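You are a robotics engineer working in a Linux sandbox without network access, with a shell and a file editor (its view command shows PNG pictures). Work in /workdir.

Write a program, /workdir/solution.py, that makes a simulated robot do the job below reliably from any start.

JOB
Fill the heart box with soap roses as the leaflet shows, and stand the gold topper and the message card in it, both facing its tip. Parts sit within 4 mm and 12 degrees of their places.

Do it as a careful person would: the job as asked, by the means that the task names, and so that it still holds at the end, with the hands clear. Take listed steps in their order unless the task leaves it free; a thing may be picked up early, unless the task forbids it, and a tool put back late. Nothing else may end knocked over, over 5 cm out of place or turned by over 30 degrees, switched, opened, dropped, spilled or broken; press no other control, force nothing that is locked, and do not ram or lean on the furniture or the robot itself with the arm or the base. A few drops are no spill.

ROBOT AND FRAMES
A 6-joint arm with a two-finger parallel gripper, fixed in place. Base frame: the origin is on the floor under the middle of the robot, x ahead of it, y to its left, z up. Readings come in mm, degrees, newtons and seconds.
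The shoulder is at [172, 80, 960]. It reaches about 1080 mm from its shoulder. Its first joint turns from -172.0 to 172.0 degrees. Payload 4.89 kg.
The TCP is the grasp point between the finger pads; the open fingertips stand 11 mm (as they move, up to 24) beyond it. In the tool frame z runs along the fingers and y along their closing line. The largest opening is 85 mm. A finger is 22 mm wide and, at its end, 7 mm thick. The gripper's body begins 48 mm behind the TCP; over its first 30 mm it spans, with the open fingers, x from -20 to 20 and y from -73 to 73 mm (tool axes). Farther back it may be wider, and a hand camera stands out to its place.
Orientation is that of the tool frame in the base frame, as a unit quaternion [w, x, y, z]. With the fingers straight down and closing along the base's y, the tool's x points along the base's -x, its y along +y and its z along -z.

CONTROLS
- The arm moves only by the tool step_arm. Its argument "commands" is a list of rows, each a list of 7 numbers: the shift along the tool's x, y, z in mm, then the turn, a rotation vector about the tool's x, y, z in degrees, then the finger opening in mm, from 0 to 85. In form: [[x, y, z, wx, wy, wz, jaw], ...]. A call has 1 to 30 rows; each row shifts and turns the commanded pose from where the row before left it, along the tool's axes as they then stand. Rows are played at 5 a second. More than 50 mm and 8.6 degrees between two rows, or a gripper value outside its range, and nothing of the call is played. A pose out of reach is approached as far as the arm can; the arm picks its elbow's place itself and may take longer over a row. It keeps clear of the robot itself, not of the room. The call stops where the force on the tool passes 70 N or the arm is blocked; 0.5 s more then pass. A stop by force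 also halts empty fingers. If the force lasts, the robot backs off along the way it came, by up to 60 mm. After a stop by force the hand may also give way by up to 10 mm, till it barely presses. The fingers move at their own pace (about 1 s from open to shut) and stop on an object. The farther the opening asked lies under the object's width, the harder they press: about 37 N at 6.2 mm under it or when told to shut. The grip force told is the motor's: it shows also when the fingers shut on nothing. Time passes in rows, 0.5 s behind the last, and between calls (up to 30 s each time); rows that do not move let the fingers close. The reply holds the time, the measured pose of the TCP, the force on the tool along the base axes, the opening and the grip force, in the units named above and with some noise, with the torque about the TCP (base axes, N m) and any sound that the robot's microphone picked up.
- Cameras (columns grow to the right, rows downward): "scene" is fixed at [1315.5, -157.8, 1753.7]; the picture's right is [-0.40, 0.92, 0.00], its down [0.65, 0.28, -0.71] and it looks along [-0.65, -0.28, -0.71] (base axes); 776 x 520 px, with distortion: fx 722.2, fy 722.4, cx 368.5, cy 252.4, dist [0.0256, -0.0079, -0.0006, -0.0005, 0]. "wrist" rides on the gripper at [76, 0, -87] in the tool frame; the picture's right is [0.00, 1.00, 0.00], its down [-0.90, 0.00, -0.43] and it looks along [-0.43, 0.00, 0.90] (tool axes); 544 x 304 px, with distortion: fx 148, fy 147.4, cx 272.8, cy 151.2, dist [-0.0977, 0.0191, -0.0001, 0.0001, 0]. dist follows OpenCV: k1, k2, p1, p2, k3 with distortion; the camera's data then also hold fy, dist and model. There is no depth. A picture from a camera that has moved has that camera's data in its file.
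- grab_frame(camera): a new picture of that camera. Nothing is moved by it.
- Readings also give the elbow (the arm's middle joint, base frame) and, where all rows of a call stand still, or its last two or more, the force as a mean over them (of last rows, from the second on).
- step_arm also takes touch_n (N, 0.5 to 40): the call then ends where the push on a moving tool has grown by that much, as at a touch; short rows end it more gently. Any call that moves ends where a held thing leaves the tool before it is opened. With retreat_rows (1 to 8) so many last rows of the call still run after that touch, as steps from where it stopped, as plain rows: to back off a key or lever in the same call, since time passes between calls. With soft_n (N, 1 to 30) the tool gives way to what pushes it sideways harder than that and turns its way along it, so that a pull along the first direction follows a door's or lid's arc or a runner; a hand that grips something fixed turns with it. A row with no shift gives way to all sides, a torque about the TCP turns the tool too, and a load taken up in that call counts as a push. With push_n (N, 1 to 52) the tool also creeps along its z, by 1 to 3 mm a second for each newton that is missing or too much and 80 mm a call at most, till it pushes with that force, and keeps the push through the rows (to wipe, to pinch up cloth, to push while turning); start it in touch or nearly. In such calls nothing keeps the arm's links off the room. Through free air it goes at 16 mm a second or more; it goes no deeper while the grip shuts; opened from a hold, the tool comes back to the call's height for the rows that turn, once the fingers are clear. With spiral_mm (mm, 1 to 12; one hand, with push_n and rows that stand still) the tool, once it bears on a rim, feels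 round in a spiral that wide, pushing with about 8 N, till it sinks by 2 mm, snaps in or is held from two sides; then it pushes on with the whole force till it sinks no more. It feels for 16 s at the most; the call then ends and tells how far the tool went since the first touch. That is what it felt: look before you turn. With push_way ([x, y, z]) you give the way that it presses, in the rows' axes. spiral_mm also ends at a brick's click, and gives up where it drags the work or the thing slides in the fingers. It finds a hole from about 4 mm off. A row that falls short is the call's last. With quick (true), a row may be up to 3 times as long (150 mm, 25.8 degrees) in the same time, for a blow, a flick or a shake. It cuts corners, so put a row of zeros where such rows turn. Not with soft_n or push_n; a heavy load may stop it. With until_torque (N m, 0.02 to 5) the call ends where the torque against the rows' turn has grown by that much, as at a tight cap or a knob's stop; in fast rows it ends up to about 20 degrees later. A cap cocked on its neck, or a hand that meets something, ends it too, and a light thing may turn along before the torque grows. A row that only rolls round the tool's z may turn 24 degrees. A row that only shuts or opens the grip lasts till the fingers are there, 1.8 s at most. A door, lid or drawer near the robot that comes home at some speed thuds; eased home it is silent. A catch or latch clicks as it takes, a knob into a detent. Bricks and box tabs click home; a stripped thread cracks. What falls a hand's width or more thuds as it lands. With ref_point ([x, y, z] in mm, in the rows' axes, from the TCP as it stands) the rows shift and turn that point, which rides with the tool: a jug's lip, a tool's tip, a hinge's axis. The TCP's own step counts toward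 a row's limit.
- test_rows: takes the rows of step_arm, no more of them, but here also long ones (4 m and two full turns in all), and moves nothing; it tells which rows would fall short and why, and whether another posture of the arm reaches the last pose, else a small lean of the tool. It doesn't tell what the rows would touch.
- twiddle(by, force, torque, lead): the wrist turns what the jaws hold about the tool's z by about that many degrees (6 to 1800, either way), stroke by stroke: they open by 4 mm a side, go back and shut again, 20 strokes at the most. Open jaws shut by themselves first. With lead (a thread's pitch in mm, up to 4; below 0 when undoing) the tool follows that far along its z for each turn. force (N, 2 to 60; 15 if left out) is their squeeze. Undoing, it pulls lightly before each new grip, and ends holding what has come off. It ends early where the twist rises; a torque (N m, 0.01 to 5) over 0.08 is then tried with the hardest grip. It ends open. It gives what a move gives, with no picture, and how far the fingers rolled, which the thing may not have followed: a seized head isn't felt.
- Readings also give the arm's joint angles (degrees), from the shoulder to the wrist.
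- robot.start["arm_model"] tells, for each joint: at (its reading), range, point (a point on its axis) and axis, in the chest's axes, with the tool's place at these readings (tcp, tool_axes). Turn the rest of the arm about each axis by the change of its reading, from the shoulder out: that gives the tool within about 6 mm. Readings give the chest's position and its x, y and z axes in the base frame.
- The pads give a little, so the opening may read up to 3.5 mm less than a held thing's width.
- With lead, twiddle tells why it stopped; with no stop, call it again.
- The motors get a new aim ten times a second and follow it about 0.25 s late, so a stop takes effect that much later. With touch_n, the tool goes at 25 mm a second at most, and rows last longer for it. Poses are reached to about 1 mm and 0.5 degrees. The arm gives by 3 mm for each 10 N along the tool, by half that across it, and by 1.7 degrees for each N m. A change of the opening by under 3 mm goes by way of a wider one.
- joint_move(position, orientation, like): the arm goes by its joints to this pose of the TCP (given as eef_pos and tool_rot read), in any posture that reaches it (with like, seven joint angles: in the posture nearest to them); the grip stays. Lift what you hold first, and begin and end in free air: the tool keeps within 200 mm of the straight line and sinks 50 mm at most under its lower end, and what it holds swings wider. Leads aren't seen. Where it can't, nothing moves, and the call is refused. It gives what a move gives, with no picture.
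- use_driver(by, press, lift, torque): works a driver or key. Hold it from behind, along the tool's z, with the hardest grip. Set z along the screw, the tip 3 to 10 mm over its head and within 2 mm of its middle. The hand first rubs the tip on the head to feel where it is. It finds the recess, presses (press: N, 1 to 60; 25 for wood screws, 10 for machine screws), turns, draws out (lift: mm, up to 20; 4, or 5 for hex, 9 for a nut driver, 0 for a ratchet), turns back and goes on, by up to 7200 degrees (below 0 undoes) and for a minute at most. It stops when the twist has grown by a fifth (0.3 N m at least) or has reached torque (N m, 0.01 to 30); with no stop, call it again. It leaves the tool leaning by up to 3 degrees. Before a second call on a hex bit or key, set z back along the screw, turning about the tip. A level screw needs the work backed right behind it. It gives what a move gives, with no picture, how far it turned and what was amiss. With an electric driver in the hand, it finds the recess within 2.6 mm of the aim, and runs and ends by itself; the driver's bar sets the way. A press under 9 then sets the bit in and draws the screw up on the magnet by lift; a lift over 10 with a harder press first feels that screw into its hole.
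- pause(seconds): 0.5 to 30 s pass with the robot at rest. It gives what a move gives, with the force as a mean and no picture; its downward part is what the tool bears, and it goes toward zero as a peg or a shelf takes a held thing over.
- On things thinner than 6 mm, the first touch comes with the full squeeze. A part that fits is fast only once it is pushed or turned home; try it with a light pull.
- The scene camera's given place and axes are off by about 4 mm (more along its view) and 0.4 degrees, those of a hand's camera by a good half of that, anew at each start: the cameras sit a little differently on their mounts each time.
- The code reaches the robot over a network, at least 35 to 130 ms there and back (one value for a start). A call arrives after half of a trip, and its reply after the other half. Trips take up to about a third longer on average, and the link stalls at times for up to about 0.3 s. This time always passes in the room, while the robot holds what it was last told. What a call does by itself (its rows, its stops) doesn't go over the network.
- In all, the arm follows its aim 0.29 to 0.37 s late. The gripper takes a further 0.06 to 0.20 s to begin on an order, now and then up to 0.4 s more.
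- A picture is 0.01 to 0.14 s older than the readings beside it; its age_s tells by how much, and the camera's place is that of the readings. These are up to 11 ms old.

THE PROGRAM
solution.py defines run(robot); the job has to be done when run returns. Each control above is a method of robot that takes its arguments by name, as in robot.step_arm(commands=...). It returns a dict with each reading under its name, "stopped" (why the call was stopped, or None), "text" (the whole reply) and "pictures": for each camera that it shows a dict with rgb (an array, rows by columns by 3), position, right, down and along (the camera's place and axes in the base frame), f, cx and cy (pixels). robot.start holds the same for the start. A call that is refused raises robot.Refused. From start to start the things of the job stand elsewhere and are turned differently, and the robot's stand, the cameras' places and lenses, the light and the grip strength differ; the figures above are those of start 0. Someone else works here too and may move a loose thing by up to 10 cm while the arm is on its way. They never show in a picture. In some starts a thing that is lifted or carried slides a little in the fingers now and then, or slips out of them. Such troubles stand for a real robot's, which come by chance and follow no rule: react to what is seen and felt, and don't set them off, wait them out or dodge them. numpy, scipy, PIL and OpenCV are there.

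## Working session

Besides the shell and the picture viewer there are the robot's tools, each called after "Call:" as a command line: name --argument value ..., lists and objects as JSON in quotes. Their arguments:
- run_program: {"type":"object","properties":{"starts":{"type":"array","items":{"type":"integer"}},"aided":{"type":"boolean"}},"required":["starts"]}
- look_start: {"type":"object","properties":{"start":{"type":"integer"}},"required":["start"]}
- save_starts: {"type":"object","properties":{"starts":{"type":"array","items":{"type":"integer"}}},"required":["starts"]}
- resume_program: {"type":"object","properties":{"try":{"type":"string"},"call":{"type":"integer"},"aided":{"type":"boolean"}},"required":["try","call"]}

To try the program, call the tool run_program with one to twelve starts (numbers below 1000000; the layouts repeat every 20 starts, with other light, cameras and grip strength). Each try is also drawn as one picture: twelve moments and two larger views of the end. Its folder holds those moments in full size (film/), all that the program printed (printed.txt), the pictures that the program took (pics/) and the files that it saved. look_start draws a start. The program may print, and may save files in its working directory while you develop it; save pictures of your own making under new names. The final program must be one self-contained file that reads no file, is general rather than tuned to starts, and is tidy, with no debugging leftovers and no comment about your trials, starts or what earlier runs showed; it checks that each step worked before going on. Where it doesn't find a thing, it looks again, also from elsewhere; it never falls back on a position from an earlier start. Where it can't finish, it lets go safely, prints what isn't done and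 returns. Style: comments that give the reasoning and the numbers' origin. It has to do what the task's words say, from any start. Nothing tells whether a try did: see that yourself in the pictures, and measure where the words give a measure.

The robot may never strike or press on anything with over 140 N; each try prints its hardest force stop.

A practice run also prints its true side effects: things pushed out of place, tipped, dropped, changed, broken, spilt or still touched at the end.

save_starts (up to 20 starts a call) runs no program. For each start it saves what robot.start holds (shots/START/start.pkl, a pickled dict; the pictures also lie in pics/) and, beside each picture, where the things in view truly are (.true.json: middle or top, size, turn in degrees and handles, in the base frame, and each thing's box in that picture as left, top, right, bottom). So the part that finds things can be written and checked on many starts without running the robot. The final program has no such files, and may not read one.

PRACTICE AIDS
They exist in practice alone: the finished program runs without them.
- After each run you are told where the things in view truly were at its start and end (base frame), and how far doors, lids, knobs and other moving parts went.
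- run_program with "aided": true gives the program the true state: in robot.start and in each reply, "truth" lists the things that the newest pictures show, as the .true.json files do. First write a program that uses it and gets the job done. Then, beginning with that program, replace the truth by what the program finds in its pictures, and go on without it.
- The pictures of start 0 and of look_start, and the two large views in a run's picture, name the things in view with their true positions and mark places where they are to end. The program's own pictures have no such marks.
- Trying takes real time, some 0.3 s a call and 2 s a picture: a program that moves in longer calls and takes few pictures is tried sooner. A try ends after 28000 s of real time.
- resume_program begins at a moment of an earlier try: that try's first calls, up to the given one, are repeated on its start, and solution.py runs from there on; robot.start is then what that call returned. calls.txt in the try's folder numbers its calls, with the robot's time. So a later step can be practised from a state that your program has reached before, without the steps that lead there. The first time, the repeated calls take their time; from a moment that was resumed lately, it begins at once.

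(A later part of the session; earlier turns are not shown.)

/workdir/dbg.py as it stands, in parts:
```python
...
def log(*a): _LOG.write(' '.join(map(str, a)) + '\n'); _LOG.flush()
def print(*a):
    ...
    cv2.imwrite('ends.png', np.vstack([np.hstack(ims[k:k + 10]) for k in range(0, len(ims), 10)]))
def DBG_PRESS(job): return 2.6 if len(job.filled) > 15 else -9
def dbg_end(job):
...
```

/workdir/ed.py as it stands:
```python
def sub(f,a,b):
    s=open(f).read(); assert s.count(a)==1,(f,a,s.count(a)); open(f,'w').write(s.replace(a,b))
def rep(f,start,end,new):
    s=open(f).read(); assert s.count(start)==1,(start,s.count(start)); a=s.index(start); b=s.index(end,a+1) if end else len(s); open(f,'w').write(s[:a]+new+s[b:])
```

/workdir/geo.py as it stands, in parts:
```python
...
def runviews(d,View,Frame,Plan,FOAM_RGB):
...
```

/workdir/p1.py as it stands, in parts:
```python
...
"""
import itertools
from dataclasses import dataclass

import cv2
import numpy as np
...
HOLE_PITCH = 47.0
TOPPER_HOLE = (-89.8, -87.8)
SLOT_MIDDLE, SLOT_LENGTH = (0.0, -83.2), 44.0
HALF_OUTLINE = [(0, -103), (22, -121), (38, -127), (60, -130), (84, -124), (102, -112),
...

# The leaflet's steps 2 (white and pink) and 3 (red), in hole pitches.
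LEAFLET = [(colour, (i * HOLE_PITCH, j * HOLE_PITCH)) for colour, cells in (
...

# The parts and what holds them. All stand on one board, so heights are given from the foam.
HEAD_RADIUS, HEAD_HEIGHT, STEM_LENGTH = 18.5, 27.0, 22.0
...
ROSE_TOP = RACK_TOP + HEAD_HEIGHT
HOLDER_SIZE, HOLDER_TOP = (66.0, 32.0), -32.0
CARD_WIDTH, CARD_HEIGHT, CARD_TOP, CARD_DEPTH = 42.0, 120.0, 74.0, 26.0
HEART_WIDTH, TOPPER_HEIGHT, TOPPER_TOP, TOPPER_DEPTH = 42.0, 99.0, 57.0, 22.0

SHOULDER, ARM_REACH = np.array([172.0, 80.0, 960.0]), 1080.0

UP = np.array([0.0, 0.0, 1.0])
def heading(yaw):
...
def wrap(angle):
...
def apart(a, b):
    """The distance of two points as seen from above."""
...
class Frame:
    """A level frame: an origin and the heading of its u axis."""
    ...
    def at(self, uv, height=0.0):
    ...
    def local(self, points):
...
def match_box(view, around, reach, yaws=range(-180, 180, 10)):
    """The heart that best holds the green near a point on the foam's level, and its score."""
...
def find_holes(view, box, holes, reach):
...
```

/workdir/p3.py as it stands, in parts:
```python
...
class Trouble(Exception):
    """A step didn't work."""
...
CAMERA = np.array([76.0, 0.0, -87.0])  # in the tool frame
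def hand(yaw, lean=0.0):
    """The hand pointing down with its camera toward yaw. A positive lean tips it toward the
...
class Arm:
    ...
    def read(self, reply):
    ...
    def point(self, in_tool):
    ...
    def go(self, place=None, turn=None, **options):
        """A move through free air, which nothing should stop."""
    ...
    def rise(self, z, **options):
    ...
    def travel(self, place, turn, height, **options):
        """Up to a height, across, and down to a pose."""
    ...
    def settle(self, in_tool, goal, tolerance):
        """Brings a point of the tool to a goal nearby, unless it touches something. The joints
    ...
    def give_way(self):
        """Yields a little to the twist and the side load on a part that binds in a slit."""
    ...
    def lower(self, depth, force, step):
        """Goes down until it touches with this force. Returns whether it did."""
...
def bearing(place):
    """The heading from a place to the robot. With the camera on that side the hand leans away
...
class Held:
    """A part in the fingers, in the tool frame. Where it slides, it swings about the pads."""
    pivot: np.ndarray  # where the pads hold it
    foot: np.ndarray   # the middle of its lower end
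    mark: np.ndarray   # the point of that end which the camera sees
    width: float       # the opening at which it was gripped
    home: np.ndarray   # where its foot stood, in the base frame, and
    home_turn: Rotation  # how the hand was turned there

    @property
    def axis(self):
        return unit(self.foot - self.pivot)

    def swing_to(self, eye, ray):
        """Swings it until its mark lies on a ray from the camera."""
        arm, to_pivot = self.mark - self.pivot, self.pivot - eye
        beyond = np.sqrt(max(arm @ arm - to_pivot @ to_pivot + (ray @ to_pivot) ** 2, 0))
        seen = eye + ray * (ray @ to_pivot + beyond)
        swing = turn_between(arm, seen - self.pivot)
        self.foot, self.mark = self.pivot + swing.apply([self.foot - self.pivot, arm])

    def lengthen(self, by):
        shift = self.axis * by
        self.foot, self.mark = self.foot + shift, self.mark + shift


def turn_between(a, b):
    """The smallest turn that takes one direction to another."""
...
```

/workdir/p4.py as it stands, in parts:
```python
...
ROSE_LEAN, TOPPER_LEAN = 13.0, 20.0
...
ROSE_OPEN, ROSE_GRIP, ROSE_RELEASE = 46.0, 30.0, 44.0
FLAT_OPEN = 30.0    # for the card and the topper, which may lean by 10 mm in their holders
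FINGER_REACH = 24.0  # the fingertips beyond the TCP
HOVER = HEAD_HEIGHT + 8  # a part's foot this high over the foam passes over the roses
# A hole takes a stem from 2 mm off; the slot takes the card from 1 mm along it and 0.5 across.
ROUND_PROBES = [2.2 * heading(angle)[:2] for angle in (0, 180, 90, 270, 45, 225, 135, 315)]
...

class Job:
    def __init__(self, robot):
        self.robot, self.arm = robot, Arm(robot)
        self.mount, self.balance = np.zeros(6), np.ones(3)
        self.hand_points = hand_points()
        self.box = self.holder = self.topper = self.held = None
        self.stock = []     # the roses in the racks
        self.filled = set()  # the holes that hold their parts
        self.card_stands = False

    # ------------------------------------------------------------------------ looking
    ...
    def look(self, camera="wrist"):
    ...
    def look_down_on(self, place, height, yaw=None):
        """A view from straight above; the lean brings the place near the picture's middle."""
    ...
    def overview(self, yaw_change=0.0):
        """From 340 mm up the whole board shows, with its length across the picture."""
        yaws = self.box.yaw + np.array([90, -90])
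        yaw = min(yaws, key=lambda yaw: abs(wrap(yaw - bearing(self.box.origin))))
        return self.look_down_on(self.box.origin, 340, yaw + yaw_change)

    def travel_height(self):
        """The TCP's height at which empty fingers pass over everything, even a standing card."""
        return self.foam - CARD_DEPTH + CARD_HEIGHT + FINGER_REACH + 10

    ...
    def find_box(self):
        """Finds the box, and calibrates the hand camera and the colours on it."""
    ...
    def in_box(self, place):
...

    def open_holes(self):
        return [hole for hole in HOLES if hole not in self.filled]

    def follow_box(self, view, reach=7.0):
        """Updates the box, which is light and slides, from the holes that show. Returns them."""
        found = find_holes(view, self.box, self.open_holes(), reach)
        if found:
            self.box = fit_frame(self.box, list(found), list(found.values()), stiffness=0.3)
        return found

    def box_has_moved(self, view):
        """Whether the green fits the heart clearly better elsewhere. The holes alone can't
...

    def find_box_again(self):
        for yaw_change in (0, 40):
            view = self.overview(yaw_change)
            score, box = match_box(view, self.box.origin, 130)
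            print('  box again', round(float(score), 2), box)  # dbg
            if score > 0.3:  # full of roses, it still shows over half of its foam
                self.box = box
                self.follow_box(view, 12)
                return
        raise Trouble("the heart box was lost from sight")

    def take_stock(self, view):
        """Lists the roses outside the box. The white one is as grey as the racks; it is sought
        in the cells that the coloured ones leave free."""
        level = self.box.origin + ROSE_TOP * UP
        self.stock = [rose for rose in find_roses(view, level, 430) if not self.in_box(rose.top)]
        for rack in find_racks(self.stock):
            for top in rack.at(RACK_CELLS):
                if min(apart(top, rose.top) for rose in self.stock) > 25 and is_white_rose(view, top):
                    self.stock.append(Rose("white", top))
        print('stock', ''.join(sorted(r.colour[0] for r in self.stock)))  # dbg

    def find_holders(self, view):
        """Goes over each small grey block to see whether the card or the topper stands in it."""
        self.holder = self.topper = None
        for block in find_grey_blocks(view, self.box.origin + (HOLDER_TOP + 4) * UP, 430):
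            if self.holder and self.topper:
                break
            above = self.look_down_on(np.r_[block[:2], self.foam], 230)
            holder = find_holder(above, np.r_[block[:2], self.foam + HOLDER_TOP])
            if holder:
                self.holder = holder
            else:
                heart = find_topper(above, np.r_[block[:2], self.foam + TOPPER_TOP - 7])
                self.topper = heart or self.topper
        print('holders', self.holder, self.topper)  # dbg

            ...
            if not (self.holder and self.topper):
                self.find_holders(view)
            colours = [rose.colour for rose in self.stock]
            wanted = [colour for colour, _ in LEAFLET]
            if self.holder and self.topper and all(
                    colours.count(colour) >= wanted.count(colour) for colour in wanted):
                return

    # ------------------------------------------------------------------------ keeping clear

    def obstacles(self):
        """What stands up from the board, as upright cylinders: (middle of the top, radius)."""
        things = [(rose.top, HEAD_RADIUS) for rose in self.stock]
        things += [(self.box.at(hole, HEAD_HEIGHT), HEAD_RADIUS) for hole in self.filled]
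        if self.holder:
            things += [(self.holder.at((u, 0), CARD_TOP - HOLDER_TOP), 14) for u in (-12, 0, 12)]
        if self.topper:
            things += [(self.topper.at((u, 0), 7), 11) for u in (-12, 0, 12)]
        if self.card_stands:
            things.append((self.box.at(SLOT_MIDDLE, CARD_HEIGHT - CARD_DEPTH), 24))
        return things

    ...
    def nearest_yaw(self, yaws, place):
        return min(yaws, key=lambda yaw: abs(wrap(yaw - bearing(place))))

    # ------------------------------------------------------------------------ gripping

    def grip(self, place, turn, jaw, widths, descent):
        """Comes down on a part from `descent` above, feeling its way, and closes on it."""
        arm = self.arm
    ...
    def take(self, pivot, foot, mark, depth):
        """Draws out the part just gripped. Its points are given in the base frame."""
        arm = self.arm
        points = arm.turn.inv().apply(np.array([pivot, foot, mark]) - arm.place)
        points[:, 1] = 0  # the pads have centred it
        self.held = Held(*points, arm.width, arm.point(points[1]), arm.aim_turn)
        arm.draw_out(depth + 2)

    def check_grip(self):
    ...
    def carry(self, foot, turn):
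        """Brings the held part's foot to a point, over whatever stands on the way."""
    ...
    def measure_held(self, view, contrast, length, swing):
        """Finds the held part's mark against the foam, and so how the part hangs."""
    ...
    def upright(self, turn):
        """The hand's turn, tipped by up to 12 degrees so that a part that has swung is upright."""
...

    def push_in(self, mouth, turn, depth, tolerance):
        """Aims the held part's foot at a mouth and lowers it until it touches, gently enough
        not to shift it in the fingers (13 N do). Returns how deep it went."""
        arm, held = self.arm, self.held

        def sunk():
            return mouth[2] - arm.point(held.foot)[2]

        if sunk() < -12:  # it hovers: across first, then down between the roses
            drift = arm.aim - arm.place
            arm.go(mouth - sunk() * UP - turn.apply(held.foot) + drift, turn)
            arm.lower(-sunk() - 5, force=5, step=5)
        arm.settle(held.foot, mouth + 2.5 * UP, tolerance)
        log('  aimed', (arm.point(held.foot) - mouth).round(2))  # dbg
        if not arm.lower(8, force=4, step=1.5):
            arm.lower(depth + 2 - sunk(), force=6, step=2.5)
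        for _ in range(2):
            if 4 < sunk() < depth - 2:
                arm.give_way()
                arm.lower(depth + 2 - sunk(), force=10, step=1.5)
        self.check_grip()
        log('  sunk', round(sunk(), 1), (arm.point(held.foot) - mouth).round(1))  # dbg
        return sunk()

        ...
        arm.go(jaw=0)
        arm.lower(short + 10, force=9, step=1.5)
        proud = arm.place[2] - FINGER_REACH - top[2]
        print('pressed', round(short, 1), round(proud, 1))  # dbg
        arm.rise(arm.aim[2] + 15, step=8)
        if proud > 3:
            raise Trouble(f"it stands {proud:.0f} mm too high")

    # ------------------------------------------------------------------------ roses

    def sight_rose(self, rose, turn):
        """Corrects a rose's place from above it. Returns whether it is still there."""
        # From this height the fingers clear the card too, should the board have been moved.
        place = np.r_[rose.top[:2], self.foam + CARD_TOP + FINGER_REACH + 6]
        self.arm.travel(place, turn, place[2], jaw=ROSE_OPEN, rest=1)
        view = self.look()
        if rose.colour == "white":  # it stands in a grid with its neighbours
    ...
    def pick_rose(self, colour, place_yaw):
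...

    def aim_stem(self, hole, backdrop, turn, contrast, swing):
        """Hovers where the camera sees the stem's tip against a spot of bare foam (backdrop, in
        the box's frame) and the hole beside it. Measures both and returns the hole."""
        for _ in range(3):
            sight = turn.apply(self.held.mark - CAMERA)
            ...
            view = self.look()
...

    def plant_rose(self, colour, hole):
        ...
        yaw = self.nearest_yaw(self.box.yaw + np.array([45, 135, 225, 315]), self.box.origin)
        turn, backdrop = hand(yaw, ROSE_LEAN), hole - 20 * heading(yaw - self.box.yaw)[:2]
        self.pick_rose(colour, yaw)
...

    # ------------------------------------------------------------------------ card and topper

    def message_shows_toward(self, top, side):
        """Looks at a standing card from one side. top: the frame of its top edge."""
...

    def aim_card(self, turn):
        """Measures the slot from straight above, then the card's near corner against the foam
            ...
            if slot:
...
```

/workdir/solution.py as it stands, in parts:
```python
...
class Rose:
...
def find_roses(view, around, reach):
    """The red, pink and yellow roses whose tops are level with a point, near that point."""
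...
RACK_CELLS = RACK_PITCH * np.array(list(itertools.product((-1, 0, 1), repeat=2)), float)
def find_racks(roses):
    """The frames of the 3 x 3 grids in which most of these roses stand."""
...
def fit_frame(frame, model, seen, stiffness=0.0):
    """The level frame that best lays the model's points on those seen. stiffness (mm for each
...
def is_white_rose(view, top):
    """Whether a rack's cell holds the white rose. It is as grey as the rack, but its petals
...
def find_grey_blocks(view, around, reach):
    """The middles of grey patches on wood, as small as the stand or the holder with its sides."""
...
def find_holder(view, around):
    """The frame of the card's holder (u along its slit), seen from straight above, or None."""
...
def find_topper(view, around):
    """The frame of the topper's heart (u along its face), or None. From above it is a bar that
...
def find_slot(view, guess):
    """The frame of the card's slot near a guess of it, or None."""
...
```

View /workdir/v/a.png

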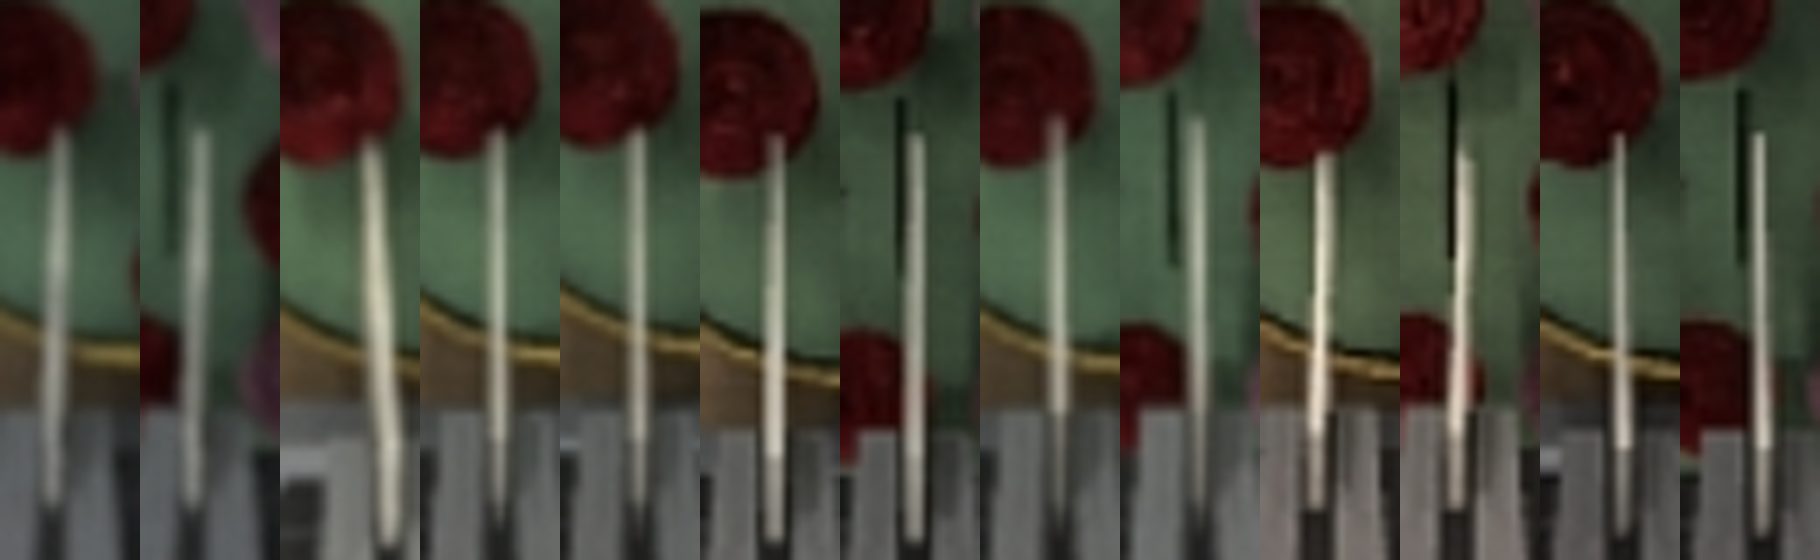

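```bash
cd /workdir && cp p4.py p4_old.py && cat > t.py <<'E'
from ed import *
# ---- p1: the leaflet as steps
rep('p1.py',"# The leaflet's steps 2","# The parts and what",'''

def roses_at(colour, *cells):
    return {(i * HOLE_PITCH, j * HOLE_PITCH): colour for i, j in cells}


# The leaflet's steps, in its order: which part goes where. Roses are given in hole pitches.
LEAFLET = [
    {**roses_at("white", (0, 0)), **roses_at("pink", (1, -1), (1, 0), (-1, -1), (-1, 0), (0, 1))},
    roses_at("red", (0, -1), (1, -2), (2, -1), (2, 0), (1, 1), (-1, -2), (-2, -1), (-2, 0),
             (-1, 1), (0, 2)),
    {SLOT: "card", TOPPER_HOLE: "topper"}]
PARTS = {hole: part for step in LEAFLET for hole, part in step.items()}
HOLES = [hole for hole in PARTS if hole != SLOT]

''')
sub('p1.py',"SLOT_MIDDLE, SLOT_LENGTH =","SLOT, SLOT_LENGTH =")
sub('p1.py',"HEART_WIDTH, TOPPER_HEIGHT, TOPPER_TOP, TOPPER_DEPTH = 42.0, 99.0, 57.0, 22.0\n",'''HEART_WIDTH, TOPPER_HEIGHT, TOPPER_TOP, TOPPER_DEPTH = 42.0, 99.0, 57.0, 22.0
SEATED_TOP = {"white": HEAD_HEIGHT, "pink": HEAD_HEIGHT, "red": HEAD_HEIGHT,
              "card": CARD_HEIGHT - CARD_DEPTH, "topper": TOPPER_HEIGHT - TOPPER_DEPTH}
''')
# ---- p3
sub('p3.py','''    home: np.ndarray   # where its foot stood, in the base frame, and
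    home_turn: Rotation  # how the hand was turned there
''','''    home: np.ndarray   # where its foot stood, in the base frame
    home_turn: Rotation  # how the hand was turned there
    home_depth: float  # how deep it stood there
''')
f='p4.py'
s=open(f).read().replace('SLOT_MIDDLE','SLOT'); open(f,'w').write(s)
rep(f,"# A hole takes a stem","class Job",'''# Tipped by this, the card's lower corner leads the other by 6 mm. It is set down CARD_MARGIN
# inside the slot's end, which is more than the camera may be wrong about it.
CARD_TIP, CARD_MARGIN = 8.0, 9.0
# A hole takes a stem from 2 mm off, and the slot takes the card's corner from 0.5 mm off.
ROUND_PROBES = [2.2 * heading(angle)[:2] for angle in (0, 180, 90, 270, 45, 225, 135, 315)]
SLOT_PROBES = [(0, v) for v in (0.6, -0.6, 0, 1.2, -1.2, 0.3, -0.3, 1.8, -1.8, 0.9, -0.9, 0)]
TRIES = 4  # for each part


''')
sub(f,'''        self.filled = set()  # the holes that hold their parts
        self.card_stands = False
''','''        self.filled = set()  # the holes that hold their parts
''')
sub(f,"        return self.foam - CARD_DEPTH + CARD_HEIGHT + FINGER_REACH + 10",'        return self.foam + SEATED_TOP["card"] + FINGER_REACH + 10')
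sub(f,'''    def open_holes(self):
        return [hole for hole in HOLES if hole not in self.filled]

''','''    def top_at(self, hole):
        """The top of the part that belongs in a hole, once it is seated."""
        return self.box.at(hole, SEATED_TOP[PARTS[hole]])

''')
sub(f,"found = find_holes(view, self.box, self.open_holes(), reach)","found = find_holes(view, self.box, [hole for hole in HOLES if hole not in self.filled], 7)")
sub(f,"def follow_box(self, view, reach=7.0):","def follow_box(self, view):")
rep(f,"    def find_box_again(self):","    def take_stock",'''    def roses_in_box(self, view, reach):
        """The tops of the roses seen within reach of their places, by hole."""
        seen = find_roses(view, self.box.origin + HEAD_HEIGHT * UP, 140)
        tops = {hole: rose.top for hole, part in PARTS.items() for rose in seen
                if rose.colour == part and apart(rose.top, self.box.at(hole)) < reach}
        tops.update({hole: self.top_at(hole) for hole, part in PARTS.items()
                     if part == "white" and is_white_rose(view, self.top_at(hole))})
        return tops

    def find_box_again(self):
        """Finds the box from above, roughly by its outline and then by its holes and roses.
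        Returns the picture."""
        for yaw_change in (0, 40):
            view = self.overview(yaw_change)
            score, box = match_box(view, self.box.origin, 130)
            if score > 0.3:  # full of roses, it still shows over half of its foam
                before = self.box  # dbg
                self.box = box
                marks = {**self.roses_in_box(view, 15), **find_holes(view, box, HOLES, 12)}
                if len(marks) >= 8:
                    self.box = fit_frame(box, list(marks), list(marks.values()))
                    print('  box again', round(float(score), 2), len(marks), box.origin - self.box.origin, round(box.yaw - self.box.yaw, 1), 'from before', self.box.origin - before.origin, round(self.box.yaw - before.yaw, 2))  # dbg
                    if apart(self.box.origin, before.origin) > 6: print('BOX MOVED', self.box)  # dbg
                    return view
        raise Trouble("the heart box was lost from sight")

''')
rep(f,"    def find_holders(self, view):","    # ------------------------------------------------------------------------ keeping clear",'''    def sight_block(self, block):
        """Goes over a small grey block. Returns it as the card's holder, or else the topper
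        that stands in it, with None for the other."""
        view = self.look_down_on(np.r_[block[:2], self.foam], 230)
        holder = find_holder(view, np.r_[block[:2], self.foam + HOLDER_TOP])
        if holder:
            return holder, None
        return None, find_topper(view, np.r_[block[:2], self.foam + TOPPER_TOP - 7])

    def missing(self):
        """The parts still to be placed that weren't found."""
        found = Counter([rose.colour for rose in self.stock]
                        + ["card"] * bool(self.holder) + ["topper"] * bool(self.topper))
        return Counter(part for hole, part in PARTS.items() if hole not in self.filled) - found

    def survey(self):
        """Finds the parts still to be placed, looking again from other angles for missing ones."""
        self.stock, self.holder, self.topper = [], None, None
        for yaw_change in (0, 30, -20):
            view = self.overview(yaw_change)
            self.take_stock(view)
            for block in find_grey_blocks(view, self.box.origin + (HOLDER_TOP + 4) * UP, 430):
                if {"card", "topper"} & set(self.missing()) and self.can_look_down_on(block):
                    holder, topper = self.sight_block(block)
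                    self.holder, self.topper = self.holder or holder, self.topper or topper
            print('stock', ''.join(sorted(r.colour[0] for r in self.stock)), self.holder, self.topper)  # dbg
            if not self.missing():
                return
            print('MISSING', self.missing())  # dbg

''')
sub(f," and self.can_look_down_on(block):",":")
rep(f,"    def take_stock(self, view):","    def sight_block",'''    def take_stock(self, view):
        """Adds the roses outside the box to the stock. The white one is as grey as the racks;
        it is sought in the cells that the coloured ones leave free."""
        def is_new(top):
            return not self.in_box(top) and all(apart(top, rose.top) > 25 for rose in self.stock)

        level = self.box.origin + ROSE_TOP * UP
        self.stock += [rose for rose in find_roses(view, level, 430) if is_new(rose.top)]
        if "white" in self.missing():
            self.stock += [Rose("white", top) for rack in find_racks(self.stock)
                           for top in rack.at(RACK_CELLS) if is_new(top) and is_white_rose(view, top)]

''')
sub(f,'''        things += [(self.box.at(hole, HEAD_HEIGHT), HEAD_RADIUS) for hole in self.filled]
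''','''        things += [(self.top_at(hole), CARD_WIDTH / 2) for hole in self.filled]
''')
sub(f,'''        if self.card_stands:
            things.append((self.box.at(SLOT, CARD_HEIGHT - CARD_DEPTH), 24))
''','')
sub(f,"arm.point(points[1]), arm.aim_turn)","arm.point(points[1]), arm.aim_turn, depth)")
rep(f,"    def push_in(self","    # ------------------------------------------------------------------------ roses",'''    def offer(self, point, mouth, turn, tolerance):
        """Aims a point of the held part at a mouth and lowers it by up to 7 mm past it, gently
        enough not to shift it in the fingers (13 N do). Returns how deep it went."""
        arm = self.arm

        def height():
            return arm.point(point)[2] - mouth[2]

        if height() > 12:  # it hovers: across first, then down between the roses
            arm.go(mouth + height() * UP - turn.apply(point) + arm.aim - arm.place, turn)
            arm.lower(height() - 5, force=5, step=5)
        arm.settle(point, mouth + 2.5 * UP, tolerance)
        log('  aimed', (arm.point(point) - mouth).round(2))  # dbg
        if height() < 8:  # else something is in its way
            arm.lower(height() + 7, force=4, step=1.5)
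        self.check_grip()
        log('  offered', (arm.point(point) - mouth).round(1))  # dbg
        return -height()

    def enter(self, aim, tolerance, probes, enough):
        """Gets the held part's mark into a mouth, by more than `enough` mm. aim() takes a look,
        measures the part and returns the mouth and the hand's turn. After a miss it looks again,
        then also tries the probes, which are offsets in the box's frame."""
        for attempt, probe in enumerate([(0, 0)] * 2 + probes):
            if attempt < 2 or attempt % 4 == 0:
                mouth, turn = aim()
            sunk = self.offer(self.held.mark, Frame(mouth, self.box.yaw).at(probe), turn, tolerance)
            if sunk > enough:
                if attempt: print('enter', len(self.filled), 'try', attempt)  # dbg
                return
            if -6 < sunk < -0.5:  # it met the foam early, so it has slid down in the fingers
                self.held.lengthen(-sunk)
            self.arm.rise(self.arm.aim[2] + 3 + max(sunk, 0), step=5)
        raise Trouble("it wouldn't go in")

    def push_home(self, floor):
        """Lowers a part that has entered until its foot is on this level, yielding where it
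        binds. Returns by how much it falls short."""
        arm = self.arm
        for force, step in ((6, 2.5), (10, 1.5), (10, 1.5)):
            arm.lower(arm.point(self.held.foot)[2] - floor + 2, force, step)
            short = arm.point(self.held.foot)[2] - floor
            if short < 2:
                break
            arm.give_way()
        self.check_grip()
        log('  short', round(short, 1))  # dbg
        tilt = np.degrees(turn_between(self.held.home_turn.apply(self.held.axis), -UP).magnitude())  # dbg
        if abs(short) > 1.5 or tilt > 5: print('seat', len(self.filled), 'short %.1f swung %.1f' % (short, tilt))  # dbg
        return short

    def release(self, jaw):
        self.arm.go(jaw=jaw, rest=1)
        self.held = None
        self.arm.rise(self.arm.aim[2] + FINGER_REACH + 12, step=12)

    def press_home(self, hole):
        """Presses a loose part down with the shut fingertips, which feel whether its top is
        then where it belongs."""
        arm, top = self.arm, self.top_at(hole)
        yaw = self.nearest_yaw(self.box.yaw + np.array([0, 180]), top)
        arm.travel(top + (FINGER_REACH + 30) * UP, hand(yaw), self.travel_height(), jaw=0)
        arm.lower(34, force=9, step=1.5)
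        proud = arm.place[2] - FINGER_REACH - top[2]
        print('pressed', round(proud, 1))  # dbg
        arm.rise(arm.aim[2] + 15, step=8)
        if proud > 3:
            raise Trouble(f"it stands {proud:.0f} mm too high")

    def leave_seated(self, hole, depth, jaw):
        """Pushes home a part that has entered its hole, and lets go. Where it stops shorter than
        a swing in the fingers explains, it is checked by a press from above."""
        short = self.push_home(self.foam - depth)
        self.release(jaw)
        if abs(short) > 2.5:
            self.press_home(hole)
        self.filled.add(hole)

''')
rep(f,"    def aim_stem(self","    # ------------------------------------------------------------------------ card and topper",'''    def aim_stem(self, hole, side, lean, contrast, swing):
        """Hovers where the camera sees the stem's tip against bare foam, 18 mm short of the hole,
        and measures both. side: the camera's heading in the box's frame."""
        for _ in range(3):
            turn = hand(self.box.yaw + side, lean)
            backdrop = self.box.at(hole) - 18 * heading(self.box.yaw + side)
            if hole == TOPPER_HOLE:  # there a rose stands in that place
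                backdrop = self.box.at(np.add(hole, (0, -14)))
            sight = turn.apply(self.held.mark - CAMERA)
            self.carry(backdrop + sight * HOVER / sight[2], turn)
            view = self.look()
            found = {} if self.box_has_moved(view) else self.follow_box(view)
            if hole in found:
                self.measure_held(view, contrast, 10, swing)
                log('  hole', found[hole].round(2), (found[hole] - self.box.at(hole)).round(2), len(found))  # dbg
                return (found[hole] + self.box.at(hole)) / 2, self.upright(turn)
            print('HOLE NOT SEEN', hole, len(found))  # dbg
            self.find_box_again()
        raise Trouble("its hole wasn't seen")

    def plant_rose(self, hole):
        # On a diagonal of the grid the fingers have room between the neighbouring heads.
        side = self.camera_side(45, 135, 225, 315)
        self.pick_rose(PARTS[hole], self.box.yaw + side)
        self.enter(lambda: self.aim_stem(hole, side, ROSE_LEAN, darkness, 11), 0.6, ROUND_PROBES, 4)
        self.leave_seated(hole, STEM_LENGTH, ROSE_RELEASE)

'''.replace('18 mm short','20 mm short').replace('- 18 * heading','- 20 * heading'))
sub(f,'''        return min(yaws, key=lambda yaw: abs(wrap(yaw - bearing(place))))
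''','''        return min(yaws, key=lambda yaw: abs(wrap(yaw - bearing(place))))

    def camera_side(self, *sides):
        """Of some headings in the box's frame, the one that points most toward the robot."""
        return self.nearest_yaw(self.box.yaw + np.array(sides), self.box.origin) - self.box.yaw
''')
sub(f,'''        yaws = self.box.yaw + np.array([90, -90])
        yaw = min(yaws, key=lambda yaw: abs(wrap(yaw - bearing(self.box.origin))))
        return self.look_down_on(self.box.origin, 340, yaw + yaw_change)
''','''        yaw = self.box.yaw + self.camera_side(90, -90) + yaw_change
        return self.look_down_on(self.box.origin, 340, yaw)
''')
sub(f,'''        yaw = self.nearest_yaw(self.box.yaw + np.array([0, 180]), top)
        arm.travel(top + (FINGER_REACH + 30) * UP, hand(yaw), self.travel_height(), jaw=0)
''','''        turn = hand(self.box.yaw + self.camera_side(0, 180))
        arm.travel(top + (FINGER_REACH + 30) * UP, turn, self.travel_height(), jaw=0)
''')
rep(f,"    def aim_card(self",None,'''    def aim_card(self, side):
        """Measures the slot from straight above, then the card's near corner against the foam
        just beside the slot. Returns where that corner is to go, and the tipped hand's turn."""
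        for _ in range(3):
            turn, guess = hand(self.box.yaw + side), Frame(self.box.at(SLOT), self.box.yaw)
            self.carry(guess.origin + HOVER * UP - turn.apply(CAMERA * (1, 0, 0)), turn)
            view = self.look()
            slot = None if self.box_has_moved(view) else find_slot(view, guess)
            if slot:
                self.box = Frame(self.box.origin + slot.origin - guess.origin, self.box.yaw)
                self.carry(slot.at((0, 5), HOVER), turn)
                self.measure_held(self.look(), warmth, 50, 18)
                return (slot.origin + (SLOT_LENGTH / 2 - CARD_MARGIN) * heading(slot.yaw + side),
                        self.upright(turn) * Rotation.from_euler("y", -CARD_TIP, degrees=True))
            print('SLOT NOT SEEN')  # dbg
            self.find_box_again()
        raise Trouble("its slot wasn't seen")

    def work_card_in(self, side):
        """With one corner in the slot, the card's lower edge rests on the slot's far end. It
        is stepped along until the other corner drops in too, and then stood upright."""
        arm, held, yaw = self.arm, self.held, self.box.yaw + side
        for count in range(14):
            before = arm.place[2]
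            # The slot is 2 mm longer than the card, so a step of 1.5 mm can't pass the place.
            arm.go(arm.aim + 1.5 * heading(yaw))
            arm.lower(4, force=4, step=1.5)
            log('  card at', self.box.local(arm.point(held.mark)), round(arm.point(held.mark)[2] - self.foam, 1))  # dbg
            if before - arm.place[2] > 1.5:  # riding on its edge, it sinks by 0.2 mm a step
                turn = self.upright(hand(yaw))
                arm.go(arm.aim + arm.aim_turn.apply(held.foot) - turn.apply(held.foot), turn, step=3)
                print('card in after', count)  # dbg
                return
        raise Trouble("only one corner would go in")

    def stand_card(self, hole):
        if self.holder:
            self.holder, _ = self.sight_block(self.holder.origin)
        if not self.holder:
            raise Trouble("it wasn't found")
        top = Frame(np.r_[self.holder.origin[:2], self.foam + CARD_TOP], self.holder.yaw)
        near = self.nearest_yaw(top.yaw + np.array([90, -90]), top.origin)
        facing = near if self.message_shows_toward(top, near) else near + 180
        swing = self.box.yaw + 90 - facing  # this turns the message toward the box's tip
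        yaw = min(top.yaw + np.array([0, 180]), key=lambda yaw: max(
            abs(wrap(yaw - bearing(top.origin))), abs(wrap(yaw + swing - bearing(self.box.origin)))))
        self.arm.travel(top.origin + 45 * UP, hand(yaw), self.travel_height(), jaw=FLAT_OPEN)
        self.grip(top.origin, hand(yaw), 0, (0.7, 4), FINGER_REACH + 6)
        self.holder = None
        foot = top.origin - CARD_HEIGHT * UP
        self.take(top.origin - 11 * UP, foot, foot + CARD_WIDTH / 2 * heading(yaw), 16)
        side = yaw + swing - self.box.yaw
        self.enter(lambda: self.aim_card(side), 0.35, SLOT_PROBES, 2)
        self.work_card_in(side)
        self.leave_seated(hole, CARD_DEPTH, FLAT_OPEN)

    def stand_topper(self, hole):
        if self.topper:
            _, self.topper = self.sight_block(self.topper.origin)
        if not self.topper:
            raise Trouble("it wasn't found")
        top = np.r_[self.topper.origin[:2], self.foam + TOPPER_TOP]
        yaw = self.nearest_yaw(self.topper.yaw + np.array([0, 180]), top)
        place = top - 3 * UP + 11 * np.tan(np.radians(TOPPER_LEAN)) * heading(yaw)
        turn = hand(yaw, TOPPER_LEAN)
        self.arm.travel(place + 45 * UP, turn, self.travel_height(), jaw=FLAT_OPEN)
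        self.grip(place, turn, 0, (1.5, 5), FINGER_REACH + 8)
        self.topper = None
        foot = top - TOPPER_HEIGHT * UP
        self.take(top - 14 * UP, foot, foot, TOPPER_DEPTH)
        side = self.camera_side(0, 180)  # its two faces are alike
        self.enter(lambda: self.aim_stem(hole, side, TOPPER_LEAN, warmth, 16), 0.5, ROUND_PROBES, 4)
        self.leave_seated(hole, TOPPER_DEPTH, FLAT_OPEN)

    # ------------------------------------------------------------------------ checking and mending

    def stands(self, hole, overview):
        """Whether the part that belongs in a hole is seen standing there, facing the right way."""
        top = Frame(self.top_at(hole), self.box.yaw)
        if PARTS[hole] == "card":
            return self.message_shows_toward(top, self.box.yaw + 90)
        if PARTS[hole] == "topper":
            heart = find_topper(self.look_down_on(self.box.at(hole), 230), top.origin - 7 * UP)
            print('topper at', heart and (top.local(heart.origin), round(wrap(2 * (heart.yaw - top.yaw)) / 2, 1)))  # dbg
            return bool(heart) and abs(wrap(2 * (heart.yaw - top.yaw))) < 2 * 12
        return hole in self.roses_in_box(overview, 6)

    def inspect(self, holes):
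        """Looks at some holes that should be filled. Returns those whose parts don't show."""
        for _ in range(2):
            view = self.find_box_again()
            holes = [hole for hole in holes if not self.stands(hole, view)]
            if not holes:
                break
            print('NOT SEEN STANDING', holes)  # dbg
        return holes

    def put_back(self):
        """Returns the held part to where it stood. If it won't go in there, it is let go while
        it rests on its holder, so that it doesn't fall."""
        held = self.held
        mouth = held.home + held.home_depth * UP
        self.carry(np.r_[mouth[:2], self.foam + HOVER], held.home_turn)
        for probe in [(0, 0)] + ROUND_PROBES:
            self.arm.rise(self.arm.aim[2] + 3, step=5)
            if self.offer(held.foot, mouth + np.r_[probe, 0], self.upright(held.home_turn), 0.5) > 4:
                self.push_home(held.home[2])
                break
        self.release(held.width + 10)

    def free_hand(self):
        """Leaves the hand empty, open and high, whatever went wrong."""
        try:
            if self.held:
                self.put_back()
        except Slipped:
            pass
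        self.held = None
        self.arm.go(jaw=max(self.arm.width + 10, FLAT_OPEN) if self.arm.jaw < self.arm.width else None)
        self.arm.rise(self.travel_height(), step=12)

    def fill(self, hole):
        """Puts a part in its hole. After a mishap everything is sought anew, as anything may
        have moved, and a part that slipped may have dropped into its hole."""
        part = PARTS[hole]
        place = {"card": self.stand_card, "topper": self.stand_topper}.get(part, self.plant_rose)
        for attempt in range(TRIES):
            try:
                if attempt:
                    if self.stands(hole, self.find_box_again()):
                        self.press_home(hole)
                        self.filled.add(hole)
                    self.survey()
                if hole not in self.filled:
                    place(hole)
                return
            except Trouble as why:
                print(f"{describe(hole)}: {why}")
                print('TROUBLE at', self.arm.place, self.held and self.held.home); self.look(); self.look('scene')  # dbg
                if isinstance(why, Slipped):
                    self.held = None
                self.free_hand()

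    def do_step(self, step):
        """Does one step of the leaflet and checks it; what isn't seen in place is done again."""
        for _ in range(2):
            for hole in step:
                if hole not in self.filled:
                    self.fill(hole)
            lacking = self.inspect([hole for hole in step if hole in self.filled])
            if not lacking:
                return
            self.filled -= set(lacking)
            self.survey()


def describe(hole):
    part = PARTS[hole]
    if part in ("card", "topper"):
        return f"the {part}"
    return f"the {part} rose {hole[0]:+.0f} mm across and {hole[1]:+.0f} mm toward the tip"


def run(robot):
    job = Job(robot)
    try:
        job.find_box()
        job.survey()
        for step in LEAFLET:
            job.do_step(step)
        # Placing the card and the topper, the hand has passed over the roses once more.
        job.filled -= set(job.inspect([hole for hole in job.filled if hole not in LEAFLET[-1]]))
    except (Trouble, robot.Refused) as why:
        print(f"Stopped: {why}")
        job.give_up()
    for hole in PARTS:
        if hole not in job.filled:
            print(f"Not done: {describe(hole)}")
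    if len(job.filled) == len(PARTS):
        print("The box is filled as the leaflet shows.")
''')
sub(f,'''    def fill(self, hole):''','''    def give_up(self):
        """Where even the way back is barred, a held part is set down on what lies under it."""
        with suppress(Trouble, self.robot.Refused):
            if self.held:
                self.arm.lower(HOVER - HOLDER_TOP + 60, force=4, step=5)
                self.release(self.held.width + 10)
            self.arm.rise(self.arm.aim[2] + 60, step=12)

    def fill(self, hole):''')
sub(f,'''        try:
            if self.held:
                self.put_back()
        except Slipped:
            pass
''','''        if self.held:
            with suppress(Slipped):
                self.put_back()
''')
sub('p1.py',"import itertools\n","import itertools\nfrom collections import Counter\nfrom contextlib import suppress\n")
s=open('dbg.py').read(); open('dbg.py','w').write(s[:s.index('def DBG_PRESS')])
E
python3 t.py && cat > probe.py <<'E'
def run(robot):
    job=Job(robot)
    job.mount=np.array(MOUNT); job.box=Frame(np.array([506.5,-488.9,794.09]),0.9)
    job.filled=set(HOLES)-{TOPPER_HOLE}; job.balance=np.array(BAL)
    job.find_box_again(); job.survey()
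    job.do_step(LEAFLET[2]); print(job.inspect([h for h in job.filled if h not in LEAFLET[-1]]), len(job.filled))
E
python3 - <<'E'
import re,numpy as np,subprocess
subprocess.run('python3 build.py',shell=True)
import solution as S
from geo import *
V,box,F=runviews('runs/015_start5',S.View,S.Frame,S.Plan,S.FOAM_RGB)
l=[x for x in open('runs/015_start5/log.txt') if x.startswith('calib')][-1]; print(l)
n=list(map(float,re.findall(r'-?\d+\.?\d*',l)))
open('probe.py','a').write(f'MOUNT={n[:6]}\nBAL={V[0].balance.tolist()}\n')
E
python3 build.py dev probe.py
```

```text
calib [ 1.29  2.38 -1.06 -0.06  0.45 -0.41] [ 508.8 -485.1  794.1] 0.12 0.076
```

Call:
resume_program --try "015_start5" --call 392

```text
start 5: the program ran to its end; ended at 709 s after 94 calls; force stops 0; side effects: none; picture: runs/016_start5/film.png
truly, at the start (base frame, mm): red soap rose middle [700.0, -580.0, 776.0], turned 180.0 degrees; red soap rose middle [816.0, -580.0, 776.0], turned 180.0 degrees; red soap rose middle [758.0, -522.0, 776.0], turned 180.0 degrees; pink soap rose middle [758.0, -580.0, 776.0], turned 180.0 degrees; red soap rose middle [700.0, -464.0, 776.0], turned 180.0 degrees; pink soap rose middle [816.0, -522.0, 776.0], turned 180.0 degrees; red soap rose middle [816.0, -464.0, 776.0], turned 180.0 degrees; red soap rose middle [262.0, -580.0, 776.0], turned 180.0 degrees; pink soap rose middle [320.0, -580.0, 776.0], turned 180.0 degrees; white soap rose middle [700.0, -522.0, 776.0], turned 180.0 degrees; pink soap rose middle [262.0, -522.0, 776.0], turned 180.0 degrees; red soap rose middle [204.0, -580.0, 776.0], turned 180.0 degrees; red soap rose middle [204.0, -522.0, 776.0], turned 180.0 degrees; pink soap rose middle [262.0, -464.0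, 776.0], turned 180.0 degrees; red soap rose middle [320.0, -464.0, 776.0], turned 180.0 degrees; red soap rose middle [204.0, -464.0, 776.0], turned 180.0 degrees
truly, at the end (base frame, mm): red soap rose middle [602.0, -534.0, 796.0], turned -179.0 degrees; red soap rose middle [506.0, -394.0, 796.0], turned -179.0 degrees; red soap rose middle [602.0, -487.0, 796.0], turned -179.0 degrees; pink soap rose middle [461.0, -490.0, 796.0], turned -179.0 degrees; red soap rose middle [556.0, -582.0, 796.0], turned 121.0 degrees; pink soap rose middle [507.0, -442.0, 796.0], turned -179.0 degrees; red soap rose middle [413.0, -491.0, 796.0], turned -179.0 degrees; red soap rose middle [554.0, -440.0, 796.0], turned -179.0 degrees; pink soap rose middle [556.0, -535.0, 796.0], turned -179.0 degrees; white soap rose middle [508.0, -489.0, 796.0], turned -179.0 degrees; pink soap rose middle [462.0, -536.0, 796.0], turned -180.0 degrees; red soap rose middle [459.0, -443.0, 796.0], turned 180.0 degrees; red soap rose middle [414.0, -538.0, 796.0], turned -180.0 degrees; pink soap rose middle [555.0, -488.0, 796.0], turned 121.0 degrees; red soap rose middle [508.0, -535.0, 796.0], turned -119.0 degrees; red soap rose middle [463.0, -584.0, 796.0], turned -179.0 degrees
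card in after 1
topper at (array([-1.99,  0.54]), -0.3)
NOT SEEN STANDING [(0.0, 0.0)]
NOT SEEN STANDING [(0.0, 0.0)]
[(0.0, 0.0)] 18
```

```bash
cd /workdir && cut -c1-170 runs/016_start5/log.txt | awk '/message/{f=1} f' | tail -95; cat runs/016_start5/log.txt | grep -v "^   mv" | head -12
```

```text
  slot [-21.5  19.5] 0.18 -0.44 0.88
   mv 620.2 [ 584.5 -570.3  953.4] [-1.5  0.  -1.7] w 1.5 32.7 [-0.1, -0.3, 0.0] [0.02, 0.03, 0.0] None
   mv 621.4 [ 507.5 -566.8  953.4] [-0.5 -1.6  0.8] w 1.5 33.0 [0.1, 0.3, 0.4] [-0.03, 0.0, -0.01] None
   mv 622.7 [ 507.5 -566.8  949.4] [-0.5 -1.4 -0. ] w 1.5 32.9 [0.2, 1.0, -0.6] [0.03, -0.03, 0.06] None
  end [-0.34  3.48] 0.23
  foot moved [-5.41 -0.45 -0.16]
   mv 623.9 [ 500.1 -570.6  950.4] [-0.8 -0.9 -1.4] w 1.5 32.6 [0.7, 0.5, -0.2] [-0.03, 0.02, 0.0] None
   mv 625.9 [ 500.1 -570.6  922.6] [-0.7  0.1 -1.1] w 1.5 32.8 [0.6, -0.7, -1.0] [-0.04, -0.02, 0.0] None
   mv 627.1 [ 501.3 -571.7  920.2] [-0.9  1.5 -1.6] w 1.5 32.3 [0.3, 0.2, 0.5] [0.03, 0.0, 0.03] None
   mv 628.3 [ 501.7 -573.   920.2] [-1.4  1.2 -0.5] w 1.5 32.4 [0.4, 0.2, -0.3] [0.0, -0.01, 0.02] None
   mv 629.5 [ 502.1 -573.   919.4] [-1.2  0.7 -0.6] w 1.5 32.9 [-0.8, 0.6, -0.8] [-0.02, -0.02, 0.02] None
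   mv 630.6 [ 502.  -572.4  919.3] [-1.9  0.8 -0.3] w 1.5 32.6 [-0.1, -0.4, 0.2] [0.02, -0.01, -0.02] None
   mv 631.8 [ 502.7 -572.6  919. ] [-1.2  1.2 -0.3] w 1.5 32.6 [-0.7, 0.3, -0.6] [-0.01, 0.02, 0.02] None
   mv 633.0 [ 502.1 -572.9  919. ] [-1.3  0.7 -0.2] w 1.5 32.7 [-0.1, -0.1, 0.2] [0.01, 0.01, 0.01] None
  aimed [-0.03 -0.4   2.61]
   mv 635.2 [ 502.1 -572.9  909.4] [-0.8 -0.2  2.9] w 1.5 33.1 [-0.4, -0.9, 0.2] [0.07, 0.03, -0.01] stopped in row 7: the force on the tool chang
  offered [ 1.  -1.3 -3.9]
   mv 636.4 [ 499.8 -573.1  912.3] [-0.1 -0.1 -0.2] w 1.5 33.0 [-0.1, -0.3, -0.3] [0.05, 0.02, -0.01] None
   mv 637.8 [ 499.8 -573.1  908.3] [-0.2  0.   3.8] w 1.5 32.5 [0.3, 1.3, -0.2] [0.05, 0.01, -0.01] stopped in row 3: the force on the tool chang
  card at [-13.77 -84.4 ] -4.1
   mv 638.8 [ 498.1 -573.1  912.1] [ 0.3 -0.1  0. ] w 1.5 33.1 [0.6, 0.2, 0.0] [0.04, -0.01, 0.01] None
   mv 640.1 [ 498.1 -573.1  908.1] [ 0.2 -0.1 -0.6] w 1.5 32.7 [-0.1, 0.2, -0.1] [-0.01, -0.05, 0.01] None
  card at [-15.07 -84.48] -8.7
   mv 642.1 [ 514.1 -572.9  909.1] [-0.1  1.  -0.7] w 1.5 32.7 [-0.2, 0.6, -0.6] [0.02, -0.01, 0.01] None
card in after 1
   mv 644.7 [ 514.1 -572.9  887. ] [-1.  -0.2  2.3] w 1.5 33.0 [-0.6, 0.5, 5.0] [0.08, 0.01, 0.02] None
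  short 0.9
   mv 646.7 [ 514.1 -572.9  887. ] [-0.9 -0.1  2.4] w 30.0 0.1 [0.8, -1.0, 0.8] [0.02, 0.0, 0.01] None
   mv 648.3 [ 514.1 -572.9  923. ] [ 0.4  0.2 -1.5] w 30.0 0.0 [-0.3, 0.0, 0.3] [-0.02, 0.01, -0.03] None
   mv 651.0 [ 780.  -417.9  925.2] [-3.2 -0.6 -0.2] w 30.0 0.1 [0.0, 0.1, 0.7] [0.01, 0.01, 0.03] None
  holder score 0.4 Frame(origin=array([ 731.77, -384.08,  762.09]), yaw=-113.0)
  topper score 0.75 Frame(origin=array([ 733.77, -380.08,  844.09]), yaw=-180.0)
   mv 654.4 [ 729.8 -380.1  922.1] [ 0.  -1.1 -0.7] w 30.0 0.1 [0.6, 0.5, 0.3] [0.03, 0.01, 0.02] None
   mv 655.5 [ 729.8 -380.1  893.1] [-0.4 -0.  -0.6] w 30.0 0.1 [0.9, -0.9, 0.1] [0.02, 0.02, -0.02] None
   mv 656.6 [ 729.8 -380.1  880.1] [-0.4 -0.2 -0.2] w 30.0 0.1 [0.3, -0.7, 0.7] [0.03, 0.01, 0.03] None
   mv 658.9 [ 729.8 -380.1  848.1] [-0.2 -0.8  0.1] w 30.0 0.0 [0.7, -0.2, -0.4] [0.04, 0.0, 0.0] None
   mv 660.0 [ 729.9 -379.4  848. ] [-0.3 -1.5  0.2] w 30.0 0.1 [-0.3, -0.2, 0.1] [0.01, 0.02, 0.01] None
   mv 661.2 [ 730.  -378.7  847.9] [ 0.5 -1.3  0.3] w 30.0 0.1 [-0.5, -0.2, 0.2] [-0.01, 0.0, -0.02] None
   mv 663.2 [ 730.  -378.7  847.9] [ 0.5 -1.4  0.3] w 2.8 34.4 [0.9, -0.3, 0.1] [0.03, 0.02, 0.02] None
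   mv 665.9 [ 730.  -378.7  871.9] [-0.1 -1.1  0.3] w 2.8 34.6 [0.0, -0.3, -1.0] [0.0, 0.0, 0.02] None
   mv 667.4 [ 730.  -378.7  996.2] [ 1.  -2.3  0.4] w 2.8 34.6 [0.4, -0.6, -0.2] [0.0, -0.03, 0.01] None
   mv 670.0 [ 391.4 -593.   996.2] [ 0.5 -1.5 -0.7] w 2.8 33.8 [0.0, 0.6, -0.1] [0.01, -0.01, -0.02] None
   mv 671.5 [ 391.4 -593.   925.2] [-0.5 -1.8  1. ] w 2.8 34.7 [0.5, -0.3, 0.8] [0.0, 0.0, 0.02] None
  moved? 0.286 0.286
  end [-0.5  0.5] 0.39
  foot moved [-0.71 -0.62  0.25]
  hole [ 418.54 -578.49  794.09] [0. 0. 0.] 1
   mv 673.3 [ 415.3 -576.1  925.2] [1.4 0.5 2.7] w 2.8 35.1 [-0.4, -0.8, -0.2] [-0.02, 0.0, -0.02] None
   mv 675.5 [ 415.3 -576.1  892.5] [-0.4  0.  -0.3] w 2.8 34.8 [0.3, 0.1, 0.8] [0.01, -0.03, 0.0] None
   mv 676.6 [ 415.  -577.7  892.9] [-0.1  0.1 -0.7] w 2.8 34.3 [0.8, 0.2, -0.2] [-0.02, -0.01, 0.05] None
   mv 677.8 [ 414.7 -578.1  893.4] [ 0.2  0.5 -1.1] w 2.8 34.7 [0.0, 0.0, -0.1] [0.02, 0.0, -0.01] None
   mv 679.0 [ 414.4 -578.4  893.7] [-0.2  0.1 -1.3] w 2.8 34.5 [-0.3, -0.3, 0.8] [-0.01, 0.01, -0.01] None
  aimed [-0.34 -0.3   2.2 ]
   mv 681.2 [ 414.4 -578.4  884.5] [-0.1 -0.2 -0.8] w 2.8 34.2 [-0.3, -0.8, 0.3] [-0.01, -0.01, -0.01] None
  offered [-0.2 -0.6 -6.5]
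   mv 683.6 [ 414.4 -578.4  867. ] [0.3 0.2 1.5] w 2.8 34.7 [-1.1, 1.5, 7.1] [0.13, 0.08, 0.03] None
  short 0.3
   mv 685.1 [ 414.4 -578.4  867. ] [ 1.  -0.6 -0.6] w 29.9 0.0 [0.0, 0.4, 0.3] [-0.03, 0.0, -0.02] None
   mv 686.7 [ 414.4 -578.4  903. ] [-1.3  0.4  0.3] w 29.9 0.1 [0.4, 0.6, -0.1] [-0.05, -0.02, -0.02] None
   mv 687.8 [ 414.4 -578.4  922.1] [-1.1  0.3 -0.2] w 29.9 0.1 [-0.5, 0.5, -1.0] [-0.01, 0.03, -0.02] None
   mv 691.4 [ 507.7 -548.5 1035.2] [ 1.9 -0.9 -0.8] w 29.9 0.0 [0.7, 0.8, -0.5] [-0.02, 0.0, 0.0] None
  white? [ 506. -489.  821.] 0.102 0.68 79.607025
  box again 0.42 15 [-0.23  0.14  0.  ] -1.3 from before [ 0.23 -0.14  0.  ] 0.01
   mv 694.4 [ 507.7 -548.5 1035.2] [ 1.9 -0.9 -0.7] w 85.0 0.0 [-0.3, 0.0, 0.5] [0.02, 0.03, 0.01] None
   mv 696.5 [ 507.4 -523.3  944.3] [ 1.7 -1.7  0.3] w 85.0 0.0 [-0.2, 0.1, 0.8] [0.01, -0.01, 0.02] None
  message 0.95 1.297
   mv 698.9 [ 439.7 -634.6  925.2] [ 2.9  0.6 -0.5] w 85.0 0.0 [0.4, -1.0, 0.0] [0.0, -0.02, -0.01] None
  topper score 0.69 Frame(origin=array([ 416.78, -578.14,  864.09]), yaw=-179.0)
topper at (array([-1.99,  0.54]), -0.3)
   mv 701.7 [ 507.9 -548.6 1035.2] [2.5 0.2 1.8] w 85.0 0.0 [-0.8, 0.7, -0.8] [0.0, 0.01, -0.01] None
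  white? [ 507. -489.  821.] 0.093 0.67 75.7465
  box again 0.41 15 [-0.07 -0.01  0.  ] 0.7 from before [0.07 0.01 0.  ] 0.06
  white? [ 507. -489.  821.] 0.093 0.68 75.81418
  white? [ 507. -489.  821.] 0.093 0.68 75.81418
  white? [ 507. -489.  821.] 0.093 0.68 75.81418
  white? [ 507. -489.  821.] 0.093 0.68 75.81418
  white? [ 507. -489.  821.] 0.093 0.68 75.81418
  white? [ 507. -489.  821.] 0.093 0.68 75.81418
  white? [ 507. -489.  821.] 0.093 0.68 75.81418
  white? [ 507. -489.  821.] 0.093 0.68 75.81418
  white? [ 507. -489.  821.] 0.093 0.68 75.81418
  white? [ 507. -489.  821.] 0.093 0.68 75.81418
  white? [ 507. -489.  821.] 0.093 0.68 75.81418
  white? [ 507. -489.  821.] 0.093 0.68 75.81418
  white? [ 507. -489.  821.] 0.093 0.68 75.81418
  white? [ 507. -489.  821.] 0.093 0.68 75.81418
  white? [ 507. -489.  821.] 0.093 0.68 75.81418
  white? [ 507. -489.  821.] 0.093 0.68 75.81418
NOT SEEN STANDING [(0.0, 0.0)]
   mv 708.4 [ 508.1 -548.6 1035.2] [1.8 1.2 0.4] w 85.0 0.0 [0.6, -0.2, 0.1] [0.01, 0.04, 0.0] None
  white? [ 507. -489.  821.] 0.07 0.67 81.777794
  box again 0.42 15 [0.02 0.04 0.  ] -1.3 from before [-0.02 -0.04  0.  ] -0.05
  white? [ 507. -489.  821.] 0.068 0.67 81.74205
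NOT SEEN STANDING [(0.0, 0.0)]
[(0.0, 0.0)] 18
  white? [ 506. -489.  821.] 0.089 0.7 84.861305
  box again 0.45 16 [-0.46 -0.09  0.  ] -1.2 from before [0.46 0.09 0.  ] 0.35
  holder score 0.82 Frame(origin=array([ 284.35, -381.18,  762.09]), yaw=-178.0)
  holder score 0.41 Frame(origin=array([ 732.27, -383.08,  762.09]), yaw=-115.0)
  topper score 0.74 Frame(origin=array([ 733.77, -380.08,  844.09]), yaw=-180.0)
stock yy Frame(origin=array([ 284.35, -381.18,  762.09]), yaw=-179.40000000000003) Frame(origin=array([ 733.77, -380.08,  844.09]), yaw=-180.0)
  holder score 0.84 Frame(origin=array([ 283.35, -380.18,  762.09]), yaw=-182.0)
  message 0.95 1.321
  moved? 0.464 0.464
  slot [-21.5  19.5] 0.18 -0.44 0.88
  end [-0.34  3.48] 0.23
  foot moved [-5.41 -0.45 -0.16]
```

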